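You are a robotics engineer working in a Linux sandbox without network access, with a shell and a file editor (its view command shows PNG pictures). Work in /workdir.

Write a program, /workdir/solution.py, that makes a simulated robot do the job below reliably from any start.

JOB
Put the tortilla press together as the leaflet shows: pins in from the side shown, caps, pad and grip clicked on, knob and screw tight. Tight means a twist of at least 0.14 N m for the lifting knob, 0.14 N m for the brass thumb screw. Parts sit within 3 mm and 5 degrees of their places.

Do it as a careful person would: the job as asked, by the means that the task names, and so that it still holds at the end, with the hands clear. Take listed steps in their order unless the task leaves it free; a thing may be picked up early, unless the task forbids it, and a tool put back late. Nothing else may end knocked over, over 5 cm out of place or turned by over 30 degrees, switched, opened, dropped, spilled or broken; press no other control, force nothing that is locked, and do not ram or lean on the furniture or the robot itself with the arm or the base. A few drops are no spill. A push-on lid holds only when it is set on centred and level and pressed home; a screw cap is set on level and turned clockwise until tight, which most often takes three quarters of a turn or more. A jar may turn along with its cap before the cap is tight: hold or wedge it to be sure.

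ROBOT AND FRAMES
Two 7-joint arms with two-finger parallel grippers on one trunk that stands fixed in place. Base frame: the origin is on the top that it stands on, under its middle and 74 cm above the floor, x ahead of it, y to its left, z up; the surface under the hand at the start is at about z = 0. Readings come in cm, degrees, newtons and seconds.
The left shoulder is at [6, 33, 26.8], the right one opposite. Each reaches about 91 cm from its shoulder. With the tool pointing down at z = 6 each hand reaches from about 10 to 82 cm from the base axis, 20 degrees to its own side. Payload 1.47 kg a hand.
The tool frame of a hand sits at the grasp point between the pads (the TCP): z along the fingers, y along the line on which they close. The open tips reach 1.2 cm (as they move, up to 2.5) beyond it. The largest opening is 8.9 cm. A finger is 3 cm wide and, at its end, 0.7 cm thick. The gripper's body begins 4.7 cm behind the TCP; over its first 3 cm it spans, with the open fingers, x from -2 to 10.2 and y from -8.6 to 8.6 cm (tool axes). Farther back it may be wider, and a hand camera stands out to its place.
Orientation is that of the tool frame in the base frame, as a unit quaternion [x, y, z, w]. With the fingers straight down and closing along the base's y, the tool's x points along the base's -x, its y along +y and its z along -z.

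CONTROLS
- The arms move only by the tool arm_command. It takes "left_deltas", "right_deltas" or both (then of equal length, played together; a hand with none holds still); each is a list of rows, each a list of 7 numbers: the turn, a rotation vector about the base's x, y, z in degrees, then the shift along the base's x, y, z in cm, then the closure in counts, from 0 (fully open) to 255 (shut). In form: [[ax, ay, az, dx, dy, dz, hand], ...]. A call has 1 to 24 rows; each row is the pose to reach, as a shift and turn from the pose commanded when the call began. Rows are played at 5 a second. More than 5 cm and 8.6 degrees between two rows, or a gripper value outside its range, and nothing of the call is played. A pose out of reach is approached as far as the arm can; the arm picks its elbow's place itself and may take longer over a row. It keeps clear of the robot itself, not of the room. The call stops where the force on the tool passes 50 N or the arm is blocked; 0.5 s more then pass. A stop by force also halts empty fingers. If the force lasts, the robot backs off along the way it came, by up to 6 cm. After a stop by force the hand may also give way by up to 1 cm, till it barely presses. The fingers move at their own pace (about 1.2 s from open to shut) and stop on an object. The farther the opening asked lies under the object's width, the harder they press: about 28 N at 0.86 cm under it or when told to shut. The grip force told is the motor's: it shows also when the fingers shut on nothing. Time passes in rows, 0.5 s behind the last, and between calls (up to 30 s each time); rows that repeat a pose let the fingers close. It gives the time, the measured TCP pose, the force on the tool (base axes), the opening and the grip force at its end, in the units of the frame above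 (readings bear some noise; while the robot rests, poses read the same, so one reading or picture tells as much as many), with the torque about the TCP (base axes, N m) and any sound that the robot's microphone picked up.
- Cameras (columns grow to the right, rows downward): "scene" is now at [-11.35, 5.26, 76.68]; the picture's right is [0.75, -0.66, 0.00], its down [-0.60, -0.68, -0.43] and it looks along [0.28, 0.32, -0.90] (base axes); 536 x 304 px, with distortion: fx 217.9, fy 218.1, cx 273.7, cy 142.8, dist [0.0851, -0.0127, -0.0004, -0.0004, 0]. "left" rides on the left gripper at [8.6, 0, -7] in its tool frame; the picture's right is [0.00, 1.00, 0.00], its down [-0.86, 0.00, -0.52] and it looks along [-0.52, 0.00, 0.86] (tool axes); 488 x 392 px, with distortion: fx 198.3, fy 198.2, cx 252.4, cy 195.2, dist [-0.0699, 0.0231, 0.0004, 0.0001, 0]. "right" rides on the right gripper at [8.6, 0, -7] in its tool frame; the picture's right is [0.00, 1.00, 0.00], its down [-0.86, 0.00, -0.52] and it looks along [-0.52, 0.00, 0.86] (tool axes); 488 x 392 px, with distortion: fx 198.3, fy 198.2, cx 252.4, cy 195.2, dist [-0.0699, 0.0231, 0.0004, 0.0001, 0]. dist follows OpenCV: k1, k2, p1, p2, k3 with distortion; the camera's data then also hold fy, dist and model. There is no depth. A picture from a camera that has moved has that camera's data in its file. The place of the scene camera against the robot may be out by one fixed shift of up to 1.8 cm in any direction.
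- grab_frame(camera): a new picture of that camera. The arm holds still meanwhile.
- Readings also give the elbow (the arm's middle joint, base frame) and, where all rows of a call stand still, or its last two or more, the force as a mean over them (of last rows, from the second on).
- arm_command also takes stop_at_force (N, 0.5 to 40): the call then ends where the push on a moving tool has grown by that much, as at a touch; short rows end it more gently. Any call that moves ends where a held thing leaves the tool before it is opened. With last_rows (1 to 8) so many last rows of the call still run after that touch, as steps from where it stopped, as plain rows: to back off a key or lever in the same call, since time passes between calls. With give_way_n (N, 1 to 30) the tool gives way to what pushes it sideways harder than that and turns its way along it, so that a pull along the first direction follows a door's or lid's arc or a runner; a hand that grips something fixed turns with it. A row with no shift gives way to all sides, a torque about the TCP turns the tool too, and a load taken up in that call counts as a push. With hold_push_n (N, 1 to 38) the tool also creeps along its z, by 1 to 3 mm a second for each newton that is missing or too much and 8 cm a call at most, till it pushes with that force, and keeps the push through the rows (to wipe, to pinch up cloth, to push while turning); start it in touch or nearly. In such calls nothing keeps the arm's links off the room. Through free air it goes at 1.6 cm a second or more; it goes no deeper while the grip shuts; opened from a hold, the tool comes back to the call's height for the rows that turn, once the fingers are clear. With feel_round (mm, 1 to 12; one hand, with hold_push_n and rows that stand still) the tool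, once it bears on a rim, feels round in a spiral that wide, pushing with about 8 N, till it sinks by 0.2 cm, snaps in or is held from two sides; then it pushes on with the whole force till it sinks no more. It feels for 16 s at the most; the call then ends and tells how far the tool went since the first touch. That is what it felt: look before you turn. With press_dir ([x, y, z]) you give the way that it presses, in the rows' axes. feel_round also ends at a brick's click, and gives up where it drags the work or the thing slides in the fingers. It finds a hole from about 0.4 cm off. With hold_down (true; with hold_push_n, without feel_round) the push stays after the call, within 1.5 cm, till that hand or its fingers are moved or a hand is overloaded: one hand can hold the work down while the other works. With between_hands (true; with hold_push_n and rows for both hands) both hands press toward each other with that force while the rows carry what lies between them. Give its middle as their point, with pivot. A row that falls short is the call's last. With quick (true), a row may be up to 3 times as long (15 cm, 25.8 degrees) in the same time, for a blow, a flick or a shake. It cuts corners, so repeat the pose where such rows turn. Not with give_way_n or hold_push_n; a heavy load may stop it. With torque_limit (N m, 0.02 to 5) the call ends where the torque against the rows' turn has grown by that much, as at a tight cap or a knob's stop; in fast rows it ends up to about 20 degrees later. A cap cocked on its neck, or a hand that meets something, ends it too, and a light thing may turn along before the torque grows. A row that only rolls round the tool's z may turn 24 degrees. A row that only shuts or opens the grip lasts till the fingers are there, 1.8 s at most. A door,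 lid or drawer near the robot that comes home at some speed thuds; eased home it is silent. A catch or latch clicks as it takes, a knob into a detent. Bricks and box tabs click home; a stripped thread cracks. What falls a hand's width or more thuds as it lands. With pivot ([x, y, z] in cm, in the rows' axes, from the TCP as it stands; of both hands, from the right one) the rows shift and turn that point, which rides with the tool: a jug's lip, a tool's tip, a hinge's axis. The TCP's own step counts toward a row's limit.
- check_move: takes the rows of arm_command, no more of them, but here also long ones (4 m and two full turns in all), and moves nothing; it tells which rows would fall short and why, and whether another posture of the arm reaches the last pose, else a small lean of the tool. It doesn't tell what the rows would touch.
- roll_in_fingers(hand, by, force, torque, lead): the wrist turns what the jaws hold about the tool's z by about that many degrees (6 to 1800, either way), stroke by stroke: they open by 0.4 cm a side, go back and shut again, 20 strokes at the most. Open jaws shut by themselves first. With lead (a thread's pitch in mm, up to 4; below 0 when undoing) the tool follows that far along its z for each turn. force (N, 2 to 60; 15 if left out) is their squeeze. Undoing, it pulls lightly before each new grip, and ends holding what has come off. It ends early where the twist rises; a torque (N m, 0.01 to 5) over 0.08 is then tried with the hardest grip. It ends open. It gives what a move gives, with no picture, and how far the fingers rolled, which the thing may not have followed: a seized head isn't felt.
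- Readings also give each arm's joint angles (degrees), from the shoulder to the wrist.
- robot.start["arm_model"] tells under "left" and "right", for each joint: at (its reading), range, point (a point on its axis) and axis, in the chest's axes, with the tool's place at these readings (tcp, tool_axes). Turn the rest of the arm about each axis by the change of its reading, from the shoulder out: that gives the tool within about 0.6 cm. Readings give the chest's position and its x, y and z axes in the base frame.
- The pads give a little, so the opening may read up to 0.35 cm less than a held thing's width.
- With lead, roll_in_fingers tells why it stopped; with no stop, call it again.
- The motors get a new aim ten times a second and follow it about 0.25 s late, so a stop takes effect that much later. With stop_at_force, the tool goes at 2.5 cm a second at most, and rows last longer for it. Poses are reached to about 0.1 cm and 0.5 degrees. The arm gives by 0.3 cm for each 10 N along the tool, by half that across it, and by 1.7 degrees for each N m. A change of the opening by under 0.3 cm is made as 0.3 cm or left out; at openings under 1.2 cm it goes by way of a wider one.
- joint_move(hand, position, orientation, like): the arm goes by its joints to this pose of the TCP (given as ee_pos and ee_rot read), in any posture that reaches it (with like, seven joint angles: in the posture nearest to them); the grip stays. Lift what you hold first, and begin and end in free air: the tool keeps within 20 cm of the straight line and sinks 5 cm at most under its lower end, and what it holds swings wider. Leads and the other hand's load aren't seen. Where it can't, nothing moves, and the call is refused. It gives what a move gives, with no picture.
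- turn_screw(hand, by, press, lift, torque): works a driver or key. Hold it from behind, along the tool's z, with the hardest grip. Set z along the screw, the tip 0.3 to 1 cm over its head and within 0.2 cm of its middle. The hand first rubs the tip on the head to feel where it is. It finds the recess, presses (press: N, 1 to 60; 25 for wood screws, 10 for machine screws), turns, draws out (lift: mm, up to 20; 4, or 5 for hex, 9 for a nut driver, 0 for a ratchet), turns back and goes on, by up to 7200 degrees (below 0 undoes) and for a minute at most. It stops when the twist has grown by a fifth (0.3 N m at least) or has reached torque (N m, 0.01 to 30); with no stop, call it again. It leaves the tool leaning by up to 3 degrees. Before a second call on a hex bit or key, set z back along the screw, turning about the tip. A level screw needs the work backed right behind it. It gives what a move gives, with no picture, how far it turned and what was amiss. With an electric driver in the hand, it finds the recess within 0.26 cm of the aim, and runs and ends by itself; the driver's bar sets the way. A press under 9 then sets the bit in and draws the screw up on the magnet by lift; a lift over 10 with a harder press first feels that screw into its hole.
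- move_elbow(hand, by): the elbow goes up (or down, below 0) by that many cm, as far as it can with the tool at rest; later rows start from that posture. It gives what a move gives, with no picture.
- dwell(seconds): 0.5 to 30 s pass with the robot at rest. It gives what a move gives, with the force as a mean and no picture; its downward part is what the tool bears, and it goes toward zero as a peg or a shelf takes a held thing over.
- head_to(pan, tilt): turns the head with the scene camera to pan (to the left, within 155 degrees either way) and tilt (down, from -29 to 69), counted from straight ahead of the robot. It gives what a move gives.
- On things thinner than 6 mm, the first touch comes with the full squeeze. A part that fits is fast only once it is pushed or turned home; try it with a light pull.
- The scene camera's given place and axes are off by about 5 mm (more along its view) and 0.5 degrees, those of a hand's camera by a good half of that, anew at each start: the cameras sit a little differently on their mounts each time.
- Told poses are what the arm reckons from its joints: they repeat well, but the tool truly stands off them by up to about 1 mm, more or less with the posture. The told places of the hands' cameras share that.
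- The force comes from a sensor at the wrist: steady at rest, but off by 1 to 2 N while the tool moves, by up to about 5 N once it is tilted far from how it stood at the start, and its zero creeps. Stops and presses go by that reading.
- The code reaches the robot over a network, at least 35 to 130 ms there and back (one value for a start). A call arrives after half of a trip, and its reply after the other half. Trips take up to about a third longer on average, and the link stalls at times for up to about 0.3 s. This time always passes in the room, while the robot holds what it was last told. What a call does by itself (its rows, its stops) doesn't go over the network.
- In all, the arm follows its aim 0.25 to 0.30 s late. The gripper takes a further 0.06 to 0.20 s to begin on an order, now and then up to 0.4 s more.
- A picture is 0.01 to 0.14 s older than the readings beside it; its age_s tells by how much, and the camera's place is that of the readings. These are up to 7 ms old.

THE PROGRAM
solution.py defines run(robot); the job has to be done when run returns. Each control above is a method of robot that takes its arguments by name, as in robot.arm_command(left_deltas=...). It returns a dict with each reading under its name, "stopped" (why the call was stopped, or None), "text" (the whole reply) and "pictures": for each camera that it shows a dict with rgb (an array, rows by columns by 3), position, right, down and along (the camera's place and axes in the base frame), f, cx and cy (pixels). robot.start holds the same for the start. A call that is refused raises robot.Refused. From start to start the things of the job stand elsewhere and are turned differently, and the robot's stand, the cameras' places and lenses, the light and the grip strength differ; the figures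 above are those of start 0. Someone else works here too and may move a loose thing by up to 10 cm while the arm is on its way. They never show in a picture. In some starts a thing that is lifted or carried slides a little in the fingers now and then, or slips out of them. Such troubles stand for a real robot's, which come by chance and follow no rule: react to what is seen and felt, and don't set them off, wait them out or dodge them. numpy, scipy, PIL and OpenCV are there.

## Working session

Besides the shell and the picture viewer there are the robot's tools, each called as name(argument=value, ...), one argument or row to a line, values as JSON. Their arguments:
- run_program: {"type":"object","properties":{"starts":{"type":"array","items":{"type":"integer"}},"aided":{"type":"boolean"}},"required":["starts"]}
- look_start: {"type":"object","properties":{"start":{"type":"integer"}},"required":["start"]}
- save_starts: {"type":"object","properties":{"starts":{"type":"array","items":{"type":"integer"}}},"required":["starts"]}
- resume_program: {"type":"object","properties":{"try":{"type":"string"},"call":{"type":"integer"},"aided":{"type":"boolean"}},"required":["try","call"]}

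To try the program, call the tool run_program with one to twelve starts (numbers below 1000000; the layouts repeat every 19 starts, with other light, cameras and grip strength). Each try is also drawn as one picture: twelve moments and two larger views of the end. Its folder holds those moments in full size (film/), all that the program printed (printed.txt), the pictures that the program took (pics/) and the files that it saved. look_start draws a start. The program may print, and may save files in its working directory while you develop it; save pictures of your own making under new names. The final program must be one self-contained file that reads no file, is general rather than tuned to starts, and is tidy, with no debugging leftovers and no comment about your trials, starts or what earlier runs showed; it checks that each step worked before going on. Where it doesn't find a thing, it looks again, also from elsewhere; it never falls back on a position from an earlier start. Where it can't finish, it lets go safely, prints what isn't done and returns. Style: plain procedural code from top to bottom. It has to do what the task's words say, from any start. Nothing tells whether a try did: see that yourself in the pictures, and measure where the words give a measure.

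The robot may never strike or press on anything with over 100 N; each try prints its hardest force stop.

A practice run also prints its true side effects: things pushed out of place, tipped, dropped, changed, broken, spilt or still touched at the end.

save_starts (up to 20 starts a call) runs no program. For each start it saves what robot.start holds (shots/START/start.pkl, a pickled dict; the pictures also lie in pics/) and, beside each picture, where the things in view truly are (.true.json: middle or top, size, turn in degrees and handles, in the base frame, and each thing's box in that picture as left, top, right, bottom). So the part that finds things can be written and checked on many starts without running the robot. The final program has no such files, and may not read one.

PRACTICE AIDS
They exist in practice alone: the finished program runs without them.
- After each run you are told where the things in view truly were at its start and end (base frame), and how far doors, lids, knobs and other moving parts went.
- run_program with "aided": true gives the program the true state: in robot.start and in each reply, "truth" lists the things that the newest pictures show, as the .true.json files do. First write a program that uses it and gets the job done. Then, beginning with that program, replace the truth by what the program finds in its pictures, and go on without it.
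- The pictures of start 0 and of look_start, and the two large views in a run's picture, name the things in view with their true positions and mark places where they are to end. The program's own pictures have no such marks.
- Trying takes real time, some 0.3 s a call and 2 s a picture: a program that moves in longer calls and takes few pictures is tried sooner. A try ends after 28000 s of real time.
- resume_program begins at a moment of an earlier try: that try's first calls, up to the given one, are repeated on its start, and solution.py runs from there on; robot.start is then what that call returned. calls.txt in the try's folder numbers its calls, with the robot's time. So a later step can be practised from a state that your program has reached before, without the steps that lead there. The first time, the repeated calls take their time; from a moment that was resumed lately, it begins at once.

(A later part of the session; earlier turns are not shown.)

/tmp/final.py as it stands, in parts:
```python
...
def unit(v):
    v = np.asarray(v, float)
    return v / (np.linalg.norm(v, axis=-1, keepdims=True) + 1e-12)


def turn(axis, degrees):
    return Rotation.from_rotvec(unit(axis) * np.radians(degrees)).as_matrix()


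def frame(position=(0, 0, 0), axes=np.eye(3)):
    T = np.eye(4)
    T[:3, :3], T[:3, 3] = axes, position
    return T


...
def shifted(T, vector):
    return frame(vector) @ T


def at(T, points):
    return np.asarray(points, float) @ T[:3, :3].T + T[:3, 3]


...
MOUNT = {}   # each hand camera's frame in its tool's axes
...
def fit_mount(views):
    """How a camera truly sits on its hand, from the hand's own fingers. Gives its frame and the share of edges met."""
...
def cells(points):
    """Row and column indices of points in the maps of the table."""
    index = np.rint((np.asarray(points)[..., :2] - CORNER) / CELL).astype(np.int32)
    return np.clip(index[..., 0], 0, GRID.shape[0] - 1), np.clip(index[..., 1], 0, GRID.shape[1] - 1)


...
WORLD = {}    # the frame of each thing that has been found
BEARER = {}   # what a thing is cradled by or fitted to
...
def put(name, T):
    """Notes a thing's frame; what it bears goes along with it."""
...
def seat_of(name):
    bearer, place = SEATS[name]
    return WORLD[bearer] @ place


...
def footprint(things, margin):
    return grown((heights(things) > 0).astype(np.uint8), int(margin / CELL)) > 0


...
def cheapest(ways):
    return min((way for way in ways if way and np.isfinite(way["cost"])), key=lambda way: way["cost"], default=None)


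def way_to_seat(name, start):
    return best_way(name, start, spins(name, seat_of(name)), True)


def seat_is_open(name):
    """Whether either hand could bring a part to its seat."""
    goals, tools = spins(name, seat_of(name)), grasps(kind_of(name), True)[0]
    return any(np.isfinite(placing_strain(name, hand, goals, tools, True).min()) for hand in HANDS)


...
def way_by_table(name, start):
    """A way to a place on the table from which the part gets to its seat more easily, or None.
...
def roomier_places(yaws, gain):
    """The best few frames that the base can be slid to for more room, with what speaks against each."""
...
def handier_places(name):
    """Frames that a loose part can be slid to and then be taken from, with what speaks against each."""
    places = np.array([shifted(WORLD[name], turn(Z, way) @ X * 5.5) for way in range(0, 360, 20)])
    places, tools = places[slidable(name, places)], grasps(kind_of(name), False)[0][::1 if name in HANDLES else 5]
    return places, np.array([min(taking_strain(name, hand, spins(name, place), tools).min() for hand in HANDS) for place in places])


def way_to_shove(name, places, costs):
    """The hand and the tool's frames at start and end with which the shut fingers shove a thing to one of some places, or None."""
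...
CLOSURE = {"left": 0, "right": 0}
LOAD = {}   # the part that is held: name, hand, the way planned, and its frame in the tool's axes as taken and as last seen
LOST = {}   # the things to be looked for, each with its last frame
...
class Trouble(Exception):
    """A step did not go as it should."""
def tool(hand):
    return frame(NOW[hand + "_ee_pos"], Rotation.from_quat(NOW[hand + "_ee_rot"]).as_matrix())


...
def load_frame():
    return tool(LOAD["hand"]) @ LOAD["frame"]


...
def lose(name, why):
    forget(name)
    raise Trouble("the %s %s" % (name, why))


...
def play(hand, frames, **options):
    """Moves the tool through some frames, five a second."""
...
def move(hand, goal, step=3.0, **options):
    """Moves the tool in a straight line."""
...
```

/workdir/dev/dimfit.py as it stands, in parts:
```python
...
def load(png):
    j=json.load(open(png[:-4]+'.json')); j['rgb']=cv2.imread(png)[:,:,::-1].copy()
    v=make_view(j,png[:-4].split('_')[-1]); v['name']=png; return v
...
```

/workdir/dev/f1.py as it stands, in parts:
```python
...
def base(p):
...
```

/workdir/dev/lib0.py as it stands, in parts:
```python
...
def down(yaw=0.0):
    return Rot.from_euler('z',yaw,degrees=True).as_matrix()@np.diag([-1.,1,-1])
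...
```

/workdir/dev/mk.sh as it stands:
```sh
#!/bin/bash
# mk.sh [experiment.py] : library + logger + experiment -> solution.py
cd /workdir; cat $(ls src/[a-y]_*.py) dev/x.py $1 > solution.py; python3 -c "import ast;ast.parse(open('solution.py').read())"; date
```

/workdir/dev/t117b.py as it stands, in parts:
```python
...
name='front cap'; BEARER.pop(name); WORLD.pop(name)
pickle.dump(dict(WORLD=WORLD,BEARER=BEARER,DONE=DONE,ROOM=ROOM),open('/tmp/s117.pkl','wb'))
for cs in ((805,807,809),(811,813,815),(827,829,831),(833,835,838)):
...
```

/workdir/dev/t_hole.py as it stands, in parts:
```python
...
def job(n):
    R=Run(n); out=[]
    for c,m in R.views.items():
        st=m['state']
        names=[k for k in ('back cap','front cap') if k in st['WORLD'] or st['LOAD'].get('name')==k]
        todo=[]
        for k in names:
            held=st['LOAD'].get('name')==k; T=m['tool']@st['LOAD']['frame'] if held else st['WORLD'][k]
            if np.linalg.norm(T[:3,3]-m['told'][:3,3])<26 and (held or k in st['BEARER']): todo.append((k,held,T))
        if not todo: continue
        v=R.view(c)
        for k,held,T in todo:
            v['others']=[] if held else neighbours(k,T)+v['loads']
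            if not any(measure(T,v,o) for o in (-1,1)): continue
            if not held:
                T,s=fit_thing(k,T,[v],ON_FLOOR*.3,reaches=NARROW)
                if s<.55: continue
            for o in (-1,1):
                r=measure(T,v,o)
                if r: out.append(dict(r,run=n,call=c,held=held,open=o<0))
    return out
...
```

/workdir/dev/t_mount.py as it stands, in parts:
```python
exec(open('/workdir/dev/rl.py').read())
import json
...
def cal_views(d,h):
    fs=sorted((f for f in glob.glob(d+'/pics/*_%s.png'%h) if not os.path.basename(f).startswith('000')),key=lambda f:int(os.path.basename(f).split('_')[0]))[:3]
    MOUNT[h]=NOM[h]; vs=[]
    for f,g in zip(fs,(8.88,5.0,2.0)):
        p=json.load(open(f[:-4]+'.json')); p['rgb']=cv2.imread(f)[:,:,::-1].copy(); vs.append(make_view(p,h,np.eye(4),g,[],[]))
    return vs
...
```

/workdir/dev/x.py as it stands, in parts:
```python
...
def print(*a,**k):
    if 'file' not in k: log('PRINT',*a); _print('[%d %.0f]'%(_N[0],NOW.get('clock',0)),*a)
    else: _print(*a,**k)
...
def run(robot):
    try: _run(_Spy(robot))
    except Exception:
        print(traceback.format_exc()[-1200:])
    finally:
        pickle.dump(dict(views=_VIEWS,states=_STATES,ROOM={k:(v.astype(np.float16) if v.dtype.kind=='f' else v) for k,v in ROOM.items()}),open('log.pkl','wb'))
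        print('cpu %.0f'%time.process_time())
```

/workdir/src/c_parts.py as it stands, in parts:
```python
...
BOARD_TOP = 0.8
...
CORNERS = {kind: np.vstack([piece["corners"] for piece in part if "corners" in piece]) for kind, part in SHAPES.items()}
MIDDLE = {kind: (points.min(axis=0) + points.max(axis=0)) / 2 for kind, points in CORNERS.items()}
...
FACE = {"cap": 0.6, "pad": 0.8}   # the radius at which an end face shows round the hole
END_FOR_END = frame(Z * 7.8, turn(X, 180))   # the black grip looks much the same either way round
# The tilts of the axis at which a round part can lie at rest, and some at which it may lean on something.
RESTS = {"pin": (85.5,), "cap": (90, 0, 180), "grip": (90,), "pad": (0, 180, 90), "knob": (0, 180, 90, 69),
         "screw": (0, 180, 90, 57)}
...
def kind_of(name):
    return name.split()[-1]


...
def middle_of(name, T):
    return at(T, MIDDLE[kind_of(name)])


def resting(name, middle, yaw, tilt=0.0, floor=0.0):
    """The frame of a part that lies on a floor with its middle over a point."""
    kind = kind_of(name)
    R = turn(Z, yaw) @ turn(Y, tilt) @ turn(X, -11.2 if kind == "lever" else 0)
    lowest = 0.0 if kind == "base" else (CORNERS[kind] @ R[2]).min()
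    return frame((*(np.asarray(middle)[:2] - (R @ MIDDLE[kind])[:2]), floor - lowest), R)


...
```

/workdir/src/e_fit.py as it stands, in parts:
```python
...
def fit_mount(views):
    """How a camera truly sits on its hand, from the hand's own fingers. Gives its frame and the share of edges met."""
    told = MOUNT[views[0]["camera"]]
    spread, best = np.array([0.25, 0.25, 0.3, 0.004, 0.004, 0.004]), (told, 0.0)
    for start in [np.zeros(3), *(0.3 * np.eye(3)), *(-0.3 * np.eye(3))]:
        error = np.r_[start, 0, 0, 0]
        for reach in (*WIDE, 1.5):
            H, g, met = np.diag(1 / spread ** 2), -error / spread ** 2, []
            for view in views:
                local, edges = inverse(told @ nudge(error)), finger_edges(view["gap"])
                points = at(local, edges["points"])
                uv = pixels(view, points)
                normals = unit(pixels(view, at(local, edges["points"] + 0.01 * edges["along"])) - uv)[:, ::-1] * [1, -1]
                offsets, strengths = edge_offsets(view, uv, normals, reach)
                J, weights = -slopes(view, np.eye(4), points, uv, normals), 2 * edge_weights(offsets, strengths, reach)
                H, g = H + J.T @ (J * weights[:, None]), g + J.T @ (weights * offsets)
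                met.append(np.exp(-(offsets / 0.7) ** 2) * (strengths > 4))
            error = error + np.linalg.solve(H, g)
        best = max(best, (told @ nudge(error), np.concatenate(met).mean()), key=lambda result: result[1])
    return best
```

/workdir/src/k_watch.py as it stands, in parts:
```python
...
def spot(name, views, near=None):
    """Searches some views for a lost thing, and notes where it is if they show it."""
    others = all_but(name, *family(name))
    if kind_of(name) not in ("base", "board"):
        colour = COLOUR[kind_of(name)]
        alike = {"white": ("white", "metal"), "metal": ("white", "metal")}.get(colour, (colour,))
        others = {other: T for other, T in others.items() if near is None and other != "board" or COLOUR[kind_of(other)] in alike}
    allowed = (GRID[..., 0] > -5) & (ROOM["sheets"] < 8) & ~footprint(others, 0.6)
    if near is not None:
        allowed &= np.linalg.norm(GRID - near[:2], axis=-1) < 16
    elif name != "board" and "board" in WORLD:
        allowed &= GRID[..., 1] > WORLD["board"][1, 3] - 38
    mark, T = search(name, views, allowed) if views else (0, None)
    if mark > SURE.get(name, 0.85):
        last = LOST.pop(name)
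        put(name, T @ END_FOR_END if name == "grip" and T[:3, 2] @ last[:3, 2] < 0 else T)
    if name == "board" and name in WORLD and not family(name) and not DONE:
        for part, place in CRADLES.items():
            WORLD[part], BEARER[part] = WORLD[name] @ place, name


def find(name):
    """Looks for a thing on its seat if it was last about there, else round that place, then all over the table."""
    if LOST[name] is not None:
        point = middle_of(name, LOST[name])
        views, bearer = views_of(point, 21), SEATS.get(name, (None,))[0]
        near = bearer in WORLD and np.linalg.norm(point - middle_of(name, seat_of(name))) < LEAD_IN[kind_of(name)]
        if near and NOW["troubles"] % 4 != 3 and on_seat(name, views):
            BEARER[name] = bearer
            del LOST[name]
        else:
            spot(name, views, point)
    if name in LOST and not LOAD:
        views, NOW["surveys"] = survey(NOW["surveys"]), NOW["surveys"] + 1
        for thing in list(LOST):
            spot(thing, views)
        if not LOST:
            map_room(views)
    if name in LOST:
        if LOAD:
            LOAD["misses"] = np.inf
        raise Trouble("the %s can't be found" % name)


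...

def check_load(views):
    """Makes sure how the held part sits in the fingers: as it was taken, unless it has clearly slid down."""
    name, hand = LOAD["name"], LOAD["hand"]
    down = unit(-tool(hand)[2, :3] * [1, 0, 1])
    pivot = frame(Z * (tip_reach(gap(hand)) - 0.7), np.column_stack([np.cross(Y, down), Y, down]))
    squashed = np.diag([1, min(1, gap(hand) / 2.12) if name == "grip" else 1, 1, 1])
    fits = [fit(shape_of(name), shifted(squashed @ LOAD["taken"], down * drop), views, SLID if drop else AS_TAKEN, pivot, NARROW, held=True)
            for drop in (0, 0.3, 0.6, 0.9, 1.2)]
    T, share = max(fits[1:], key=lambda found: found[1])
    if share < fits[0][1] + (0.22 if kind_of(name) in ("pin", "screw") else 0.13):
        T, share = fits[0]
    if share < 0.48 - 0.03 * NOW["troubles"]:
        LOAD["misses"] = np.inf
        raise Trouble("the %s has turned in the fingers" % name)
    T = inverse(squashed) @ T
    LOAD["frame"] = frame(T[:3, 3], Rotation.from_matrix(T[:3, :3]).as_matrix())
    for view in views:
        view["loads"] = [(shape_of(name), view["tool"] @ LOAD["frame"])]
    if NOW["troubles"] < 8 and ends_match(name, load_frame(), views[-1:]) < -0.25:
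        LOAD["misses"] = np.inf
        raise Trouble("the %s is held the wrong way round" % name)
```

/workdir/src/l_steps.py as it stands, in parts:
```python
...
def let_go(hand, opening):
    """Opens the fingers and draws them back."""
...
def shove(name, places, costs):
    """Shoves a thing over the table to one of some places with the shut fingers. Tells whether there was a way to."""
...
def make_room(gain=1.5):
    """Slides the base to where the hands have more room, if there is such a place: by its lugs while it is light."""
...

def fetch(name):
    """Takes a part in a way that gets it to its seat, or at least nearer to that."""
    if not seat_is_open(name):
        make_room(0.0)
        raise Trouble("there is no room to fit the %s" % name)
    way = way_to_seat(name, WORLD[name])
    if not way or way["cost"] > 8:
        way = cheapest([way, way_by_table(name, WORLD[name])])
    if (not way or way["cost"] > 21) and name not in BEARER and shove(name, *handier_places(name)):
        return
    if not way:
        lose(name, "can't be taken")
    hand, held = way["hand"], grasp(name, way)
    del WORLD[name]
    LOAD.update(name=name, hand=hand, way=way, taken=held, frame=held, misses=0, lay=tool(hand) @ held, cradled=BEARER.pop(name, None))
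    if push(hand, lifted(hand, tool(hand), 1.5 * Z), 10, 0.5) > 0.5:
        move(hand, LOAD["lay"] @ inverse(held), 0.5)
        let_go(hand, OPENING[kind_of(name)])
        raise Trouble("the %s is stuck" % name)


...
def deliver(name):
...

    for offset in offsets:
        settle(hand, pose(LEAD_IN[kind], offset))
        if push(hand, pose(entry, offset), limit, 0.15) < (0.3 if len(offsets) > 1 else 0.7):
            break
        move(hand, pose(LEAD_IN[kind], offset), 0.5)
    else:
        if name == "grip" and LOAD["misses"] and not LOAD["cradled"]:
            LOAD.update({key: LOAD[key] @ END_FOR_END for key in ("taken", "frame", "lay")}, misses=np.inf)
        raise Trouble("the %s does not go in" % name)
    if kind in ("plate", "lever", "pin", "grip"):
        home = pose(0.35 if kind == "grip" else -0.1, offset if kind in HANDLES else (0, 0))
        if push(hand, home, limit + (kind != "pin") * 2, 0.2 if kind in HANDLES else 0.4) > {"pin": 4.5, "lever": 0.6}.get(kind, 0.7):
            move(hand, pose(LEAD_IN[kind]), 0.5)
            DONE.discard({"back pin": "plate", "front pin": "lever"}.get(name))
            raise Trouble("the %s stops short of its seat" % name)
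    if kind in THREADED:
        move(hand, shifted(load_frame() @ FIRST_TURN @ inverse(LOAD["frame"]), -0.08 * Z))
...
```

```bash
cd /workdir && cat > dev/t_hole2.py <<'E'
import pickle,numpy as np
np.set_printoptions(precision=2,suppress=True,linewidth=200)
out=pickle.load(open('/tmp/holes.pkl','rb'))
def con(L): return (L[:,:2].min(axis=1)-L[:,2:].mean(axis=1)).max()
M={'light':lambda c:con(np.log(c[...,1]+6)),'blue':lambda c:con(np.log(c[...,2]+6)),
   'b-r':lambda c:con(np.log(np.maximum(c[...,2]-c[...,0],0)+8)),'b-.6r':lambda c:con(np.log(np.maximum(c[...,2]-.6*c[...,0],0)+6)),
   'b-.75g':lambda c:con(np.log(np.maximum(c[...,2]-.75*c[...,1],0)+6)),'b-.7r':lambda c:con(np.log(np.maximum(c[...,2]-.7*c[...,0],0)+6))}
G={'held open':lambda r:r['held'] and r['open'],'open<16':lambda r:not r['held'] and r['open'] and r['dist']<16,'open16-21':lambda r:not r['held'] and r['open'] and 16<=r['dist']<21,'open>21':lambda r:not r['held'] and r['open'] and 21<=r['dist'],
   'held closed':lambda r:r['held'] and not r['open'],'closed':lambda r:not r['held'] and not r['open'] and r['run']!='117','117':lambda r:r['run']=='117'}
for g,f in G.items():
    S=[r for r in out if f(r)]
    if not S: continue
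    print(g,len(S),'facing',np.percentile([r['facing'] for r in S],[0,50,100]),'dist',np.percentile([r['dist'] for r in S],[0,50,100]))
    for k,m in M.items(): print('   %-7s'%k,np.percentile([m(r['rgb']) for r in S],[0,2,10,50,90,98,100]))
E
python3 dev/t_hole2.py
```

```text
held open 242 facing [0.5  0.54 0.57] dist [10.   10.85 11.51]
   light   [0.35 0.5  0.67 0.98 1.37 1.64 1.71]
   blue    [0.24 0.32 0.42 0.76 1.11 1.4  1.53]
   b-r     [-0.61 -0.32 -0.16  0.22  0.57  0.73  0.92]
   b-.6r   [-0.08  0.06  0.15  0.47  0.84  1.09  1.25]
   b-.75g  [-0.02  0.09  0.17  0.46  0.75  0.96  1.11]
   b-.7r   [-0.19 -0.01  0.09  0.42  0.79  1.02  1.19]
open<16 193 facing [0.2  0.44 0.64] dist [11.   13.22 15.74]
   light   [-0.18 -0.07  0.11  0.49  0.76  0.95  1.03]
   blue    [-0.18 -0.15  0.02  0.34  0.54  0.69  0.88]
   b-r     [-1.26 -0.88 -0.26  0.04  0.21  0.31  0.43]
   b-.6r   [-0.6  -0.34 -0.11  0.18  0.38  0.48  0.66]
   b-.75g  [-0.36 -0.2  -0.05  0.19  0.34  0.44  0.57]
   b-.7r   [-0.69 -0.52 -0.15  0.15  0.33  0.45  0.62]
open16-21 213 facing [0.25 0.32 0.66] dist [16.16 18.34 20.94]
   light   [-0.12 -0.05  0.04  0.2   0.48  0.89  1.08]
   blue    [-0.26 -0.19 -0.12  0.01  0.33  0.7   0.77]
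   b-r     [-0.95 -0.91 -0.74 -0.44 -0.    0.19  0.34]
   b-.6r   [-0.58 -0.46 -0.36 -0.21  0.15  0.44  0.55]
   b-.75g  [-0.4  -0.37 -0.28 -0.15  0.16  0.38  0.51]
   b-.7r   [-0.85 -0.56 -0.46 -0.26  0.11  0.39  0.51]
open>21 109 facing [0.22 0.68 0.78] dist [21.18 22.99 26.05]
   light   [0.01 0.17 0.34 0.89 1.08 1.18 1.28]
   blue    [-0.08  0.05  0.23  0.63  0.86  0.94  1.02]
   b-r     [-0.87 -0.84 -0.38  0.22  0.42  0.51  0.6 ]
   b-.6r   [-0.28 -0.2  -0.02  0.45  0.62  0.72  0.77]
   b-.75g  [-0.17 -0.13  0.    0.38  0.57  0.64  0.67]
   b-.7r   [-0.59 -0.34 -0.1   0.41  0.58  0.67  0.74]
closed 227 facing [0.2  0.45 0.8 ] dist [11.97 20.6  25.08]
   light   [-0.68 -0.59 -0.26 -0.06  0.03  0.08  0.11]
   blue    [-0.78 -0.65 -0.36 -0.2  -0.07 -0.03  0.03]
   b-r     [-1.66 -1.08 -0.82 -0.41 -0.17 -0.06  0.  ]
   b-.6r   [-1.03 -0.79 -0.62 -0.31 -0.14 -0.06 -0.01]
   b-.75g  [-0.82 -0.66 -0.55 -0.28 -0.11 -0.05 -0.03]
   b-.7r   [-1.12 -0.88 -0.69 -0.35 -0.15 -0.06 -0.02]
117 11 facing [0.27 0.53 0.63] dist [18.46 20.4  21.44]
   light   [-0.31 -0.29 -0.21  0.28  0.42  0.43  0.43]
   blue    [-0.39 -0.39 -0.38  0.    0.16  0.16  0.16]
   b-r     [-1.07 -1.04 -0.95 -0.79 -0.48 -0.43 -0.41]
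   b-.6r   [-0.6  -0.58 -0.51 -0.4  -0.27 -0.18 -0.16]
   b-.75g  [-0.61 -0.58 -0.48 -0.42 -0.28 -0.19 -0.17]
   b-.7r   [-0.76 -0.72 -0.59 -0.51 -0.36 -0.26 -0.23]
```

```bash
cd /workdir && cat dev/ed.py; grep -n "END_FOR_END" src/*.py; python3 - <<'E'
import glob
def sub(a,b):
    hits=[f for f in glob.glob('/workdir/src/*.py') if a in open(f).read()]
    assert len(hits)==1 and open(hits[0]).read().count(a)==1,(a,hits)
    s=open(hits[0]).read(); open(hits[0],'w').write(s.replace(a,b))
sub('''    for start in [np.zeros(3), *(0.3 * np.eye(3)), *(-0.3 * np.eye(3))]:
''','''    for start in itertools.product((0, -0.4, 0.4, -0.8, 0.8), repeat=3):
''')
sub('''END_FOR_END = frame(Z * 7.8, turn(X, 180))   # the black grip looks much the same either way round
''','''# The parts that look much the same either way round, each with the frame that swaps its ends.
END_FOR_END = {kind: frame(2 * MIDDLE[kind], turn(X, 180)) for kind in ("cap", "grip")}
''')
sub('''        last = LOST.pop(name)
        put(name, T @ END_FOR_END if name == "grip" and T[:3, 2] @ last[:3, 2] < 0 else T)
''','''        last, swap = LOST.pop(name), END_FOR_END.get(kind_of(name))
        put(name, T @ swap if swap is not None and T[:3, 2] @ last[:3, 2] < -0.3 else T)
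''')
sub('''def check_load(views):''','''def swap_ends():
    """Notes that the held part is the other way round than it seemed, and has to be put down."""
    swap = END_FOR_END.get(kind_of(LOAD["name"]), np.eye(4))
    LOAD.update({key: LOAD[key] @ swap for key in ("taken", "frame", "lay")}, misses=np.inf)


def check_load(views):''')
sub('''        LOAD["misses"] = np.inf
        raise Trouble("the %s is held the wrong way round" % name)''','''        swap_ends()
        raise Trouble("the %s is held the wrong way round" % name)''')
sub('''            LOAD.update({key: LOAD[key] @ END_FOR_END for key in ("taken", "frame", "lay")}, misses=np.inf)
''','''            swap_ends()
''')
sub('''    if not way:
        lose(name, "can't be taken")
''','''    if not way:
        if footprint({"base": WORLD["base"]}, 2.5)[cells(middle_of(name, WORLD[name]))]:
            make_room(-8.0)
        lose(name, "can't be taken")
''')
E
cat > dev/t117c.py <<'E'
exec(open('/workdir/dev/rl.py').read())
for k,v in pickle.load(open('/tmp/s117.pkl','rb')).items(): globals()[k].update(v)
print({k:np.round(v,2).tolist() for k,v in END_FOR_END.items()})
name='front cap'
for x,y,yaw in ((22.2,31.5,-93),(22.2,31.5,87),(24,31,0),(21,31.3,-3),(41.3,31,-93),(41.3,31,87),(26,28.8,45),(19.8,35,90),(22.4,39.4,90)):
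    WORLD[name]=resting(name,(x,y),yaw,90); t=time.process_time()
    w=cheapest([way_to_seat(name,WORLD[name]),way_by_table(name,WORLD[name])]); s=way_to_shove(name,*handier_places(name))
    near=footprint({"base": WORLD["base"]}, 2.5)[cells(middle_of(name, WORLD[name]))]
    pl,co=roomier_places((0,),-8.0); b=way_to_shove('base',pl,co)
    print(x,y,yaw,'way',w and round(w['cost'],1),'shove',s and round(s['cost'],1),'near',near,'places',len(pl),len(pl) and (pl[0]-WORLD['base'])[:2,3],co[:1],b and (b['hand'],round(b['cost'],1),b['start'][:3,3],b['end'][:3,3]-b['start'][:3,3]),'cpu %.0f'%(time.process_time()-t))
    if b:
        old=WORLD['base']; d=b['end'][:3,3]-b['start'][:3,3]; put('base',shifted(old,d-.8*unit(d)))
        w=cheapest([way_to_seat(name,WORLD[name]),way_by_table(name,WORLD[name])]); print('     then',w and (round(w['cost'],1),w['fitting']),seat_is_open(name)); put('base',old)
E
python3 dev/t117c.py
```

```text
def sub(f,a,b):
    f='/workdir/'+f; s=open(f).read(); assert a in s,(f,a); open(f,'w').write(s.replace(a,b))
def between(f,a,b,new):
    f='/workdir/'+f; s=open(f).read(); i=s.index(a); j=s.index(b,i) if b else len(s); open(f,'w').write(s[:i]+new+s[j:])
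src/c_parts.py:82:END_FOR_END = frame(Z * 7.8, turn(X, 180))   # the black grip looks much the same either way round
src/k_watch.py:67:        put(name, T @ END_FOR_END if name == "grip" and T[:3, 2] @ last[:3, 2] < 0 else T)
src/l_steps.py:179:            LOAD.update({key: LOAD[key] @ END_FOR_END for key in ("taken", "frame", "lay")}, misses=np.inf)
{'cap': [[1.0, 0.0, 0.0, 0.0], [0.0, -1.0, -0.0, 0.0], [0.0, 0.0, -1.0, 1.78], [0.0, 0.0, 0.0, 1.0]], 'grip': [[1.0, 0.0, 0.0, 0.0], [0.0, -1.0, -0.0, 0.0], [0.0, 0.0, -1.0, 7.8], [0.0, 0.0, 0.0, 1.0]]}
22.2 31.5 -93 way 23.2 shove None near True places 16 [3. 5.] [1.68] ('right', np.float64(2.8), array([26.54, 26.17,  4.13]), array([3.41, 5.69, 0.  ])) cpu 6
     then (np.float64(13.0), False) True
22.2 31.5 87 way 26.1 shove None near True places 16 [3. 5.] [1.68] ('right', np.float64(2.8), array([26.54, 26.17,  4.13]), array([3.41, 5.69, 0.  ])) cpu 6
     then (np.float64(12.8), False) True
24 31 0 way None shove None near True places 16 [3. 5.] [1.68] ('right', np.float64(2.8), array([26.54, 26.17,  4.13]), array([3.41, 5.69, 0.  ])) cpu 6
     then (np.float64(7.2), True) True
21 31.3 -3 way None shove None near True places 16 [3. 4.] [1.41] ('right', np.float64(2.6), array([25.53, 26.55,  4.13]), array([3.48, 4.64, 0.  ])) cpu 5
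     then (np.float64(15.0), False) True
41.3 31 -93 way None shove None near True places 16 [3. 7.] [2.23] ('left', np.float64(3.6), array([28.01, 24.41,  4.13]), array([3.32, 7.74, 0.  ])) cpu 6
     then (np.float64(2.0), True) True
41.3 31 87 way None shove None near True places 16 [3. 7.] [2.23] ('left', np.float64(3.6), array([28.01, 24.41,  4.13]), array([3.32, 7.74, 0.  ])) cpu 6
     then (np.float64(2.8), True) True
26 28.8 45 way 10.6 shove None near True places 16 [3. 2.] [0.93] ('left', np.float64(2.9), array([26.46, 26.95,  4.13]), array([3.48, 4.64, 0.  ])) cpu 6
     then (np.float64(5.1), True) True
19.8 35 90 way None shove None near True places 16 [3. 0.] [0.61] ('left', np.float64(2.1), array([25.02, 27.69,  4.13]), array([3.57, 3.57, 0.  ])) cpu 5
     then (np.float64(17.4), False) True
22.4 39.4 90 way None shove None near True places 16 [ 7. -1.] [3.47] ('left', np.float64(6.2), array([18.5 , 38.36,  4.25]), array([ 7.79, -1.11,  0.  ])) cpu 5
     then (np.float64(11.3), False) True
```

```bash
cd /workdir && python3 - <<'E'
import glob
def sub(a,b):
    hits=[f for f in glob.glob('/workdir/src/*.py') if a in open(f).read()]
    assert len(hits)==1 and open(hits[0]).read().count(a)==1,(a,hits)
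    s=open(hits[0]).read(); open(hits[0],'w').write(s.replace(a,b))
sub('''        if footprint({"base": WORLD["base"]}, 2.5)[cells(middle_of(name, WORLD[name]))]:
            make_room(-8.0)
''','')
sub('''name not in BEARER and shove(name, *handier_places(name)):''','''name not in BEARER and free_up(name):''')
sub('''def fetch(name):''','''def free_up(name):
    """Shoves a part that is hard to take to a handier place, or the base away from it. Tells whether there was a way to."""
    if shove(name, *handier_places(name)):
        return True
    on_table = at(WORLD[name], CORNERS[kind_of(name)])[:, 2].min() < BOARD_TOP + 0.5
    beside = (footprint({name: WORLD[name]}, 1.75) & footprint({"base": WORLD["base"]}, 0)).any()
    return kind_of(name) in RESTS and on_table and beside and shove("base", *roomier_places((0,), -8.0))


def fetch(name):''')
E
cat > dev/t_mount2.py <<'E'
exec(open('/workdir/dev/t_mount.py').read().split('def job')[0])
R=pickle.load(open('/tmp/mounts.pkl','rb')); rng=np.random.default_rng(0)
def job(a):
    r,off=a; h=r[1]; vs=cal_views('/workdir/runs/'+r[0],h)
    MOUNT[h]=shifted(NOM[h],r[4]-off); t=time.process_time(); M,s=fit_mount(vs)
    return r[0],h,off,M[:3,3]-[8.6,0,-7]-r[4],s,r[5],time.process_time()-t
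with Pool() as p: O=p.map(job,[(r,rng.normal(0,.4,3)) for r in R])
print('cpu',np.mean([o[6] for o in O]),'err pct',np.percentile([abs(o[3]).max() for o in O],[50,90,99,100]))
for o in O:
    if o[4]<o[5]-.05 or abs(o[3]).max()>.12: print(o)
E
OMP_NUM_THREADS=1 timeout 575 python3 dev/t_mount2.py; ls dev | tr '\n' ' '
```

```text
cpu 2.3904928785555564 err pct [0.01 0.02 0.43 1.93]
('044_start74', 'right', array([-0.39, -1.24, -0.46]), array([-0.43,  1.93,  0.85]), np.float64(0.2811267688111935), np.float64(0.8646475166789865), 2.470903008999997)
('055_start117', 'right', array([-0.1 , -1.56,  0.19]), array([-0.71,  1.91,  0.39]), np.float64(0.3010133282080127), np.float64(0.8115785831589204), 2.2216274689999977)
cam.py dimfit.py e1.py e10.py e11.py e12.py e13.py e14.py e15.py e16.py e2.py e20.py e21.py e22.py e3.py e4.py e40.py e41.py e42.py e5.py e50.py e6.py e60.py e61.py e62.py e63.py e64.py e65.py e66.py e7.py e8.py e9.py ed.py emb.py end047.txt f1.py f2.py f3.py f4.py f5.py f6.py f7.py g1.py g2.py g3.py g4.py g5.py g6.py g7.py g8.py g9.py kin.py lay.py lg.sh lib0.py logs.py mk.sh mont.py mounts21.pkl ov.py p1.py p2.py p3.py rl.py t117.py t117b.py t117c.py t_17.py t_art.py t_bear3.py t_bearer.py t_bearer2.py t_caps.py t_chk.py t_end.py t_endtxt.py t_flip.py t_flip2.py t_hinge.py t_hole.py t_hole2.py t_leaf.py t_load.py t_load2.py t_mount.py t_mount2.py t_pin.py t_pl.py t_plan.py t_plan2.py t_search.py t_seat.py ul.py view.py x.py 
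```

```bash
cd /workdir
cat > dev/e70.py <<'E'

# fault injection on the back cap; ends when the back cap is home
import zlib
_MODE={}
_check_load0=check_load
def check_load(views):
    if LOAD['name']=='back cap' and not _MODE.get('done'):
        _MODE['done']=True; m=_MODE['m']; hand=LOAD['hand']; print('INJECT',m)
        if m==0:
            swap_ends(); raise Trouble('injected: belief reversed')
        if m==1:
            start=seat_of('back cap')@frame(Z*1.5); here=load_frame()
            move(hand,shifted(tool(hand),start[:3,3]-here[:3,3]+Z*0.1))
            move(hand,shifted(tool(hand),-2.2*Z),.5)
            move(hand,shifted(tool(hand),-1.25*start[:3,2]),.5,stop_at_force=4)
            let_go(hand,2.8); lose('back cap','injected: left beside the base')
        if m==2:
            set_gap_raw(hand); lose('back cap','injected: dropped over the hinge')
    return _check_load0(views)
def set_gap_raw(hand):
    CLOSURE[hand]=150; play(hand,[tool(hand)]*6)
_work0=work_on
class _End(BaseException): pass
def work_on(name):
    if name=='pad': raise _End()
    return _work0(name)
_run1=run
def run(robot):
    _MODE['m']=zlib.crc32(robot.start['pictures']['left']['rgb'].tobytes())%3
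    try: _run1(robot)
    except _End: print('back cap home')
E
dev/mk.sh dev/e70.py
```

```text
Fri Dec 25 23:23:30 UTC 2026
```

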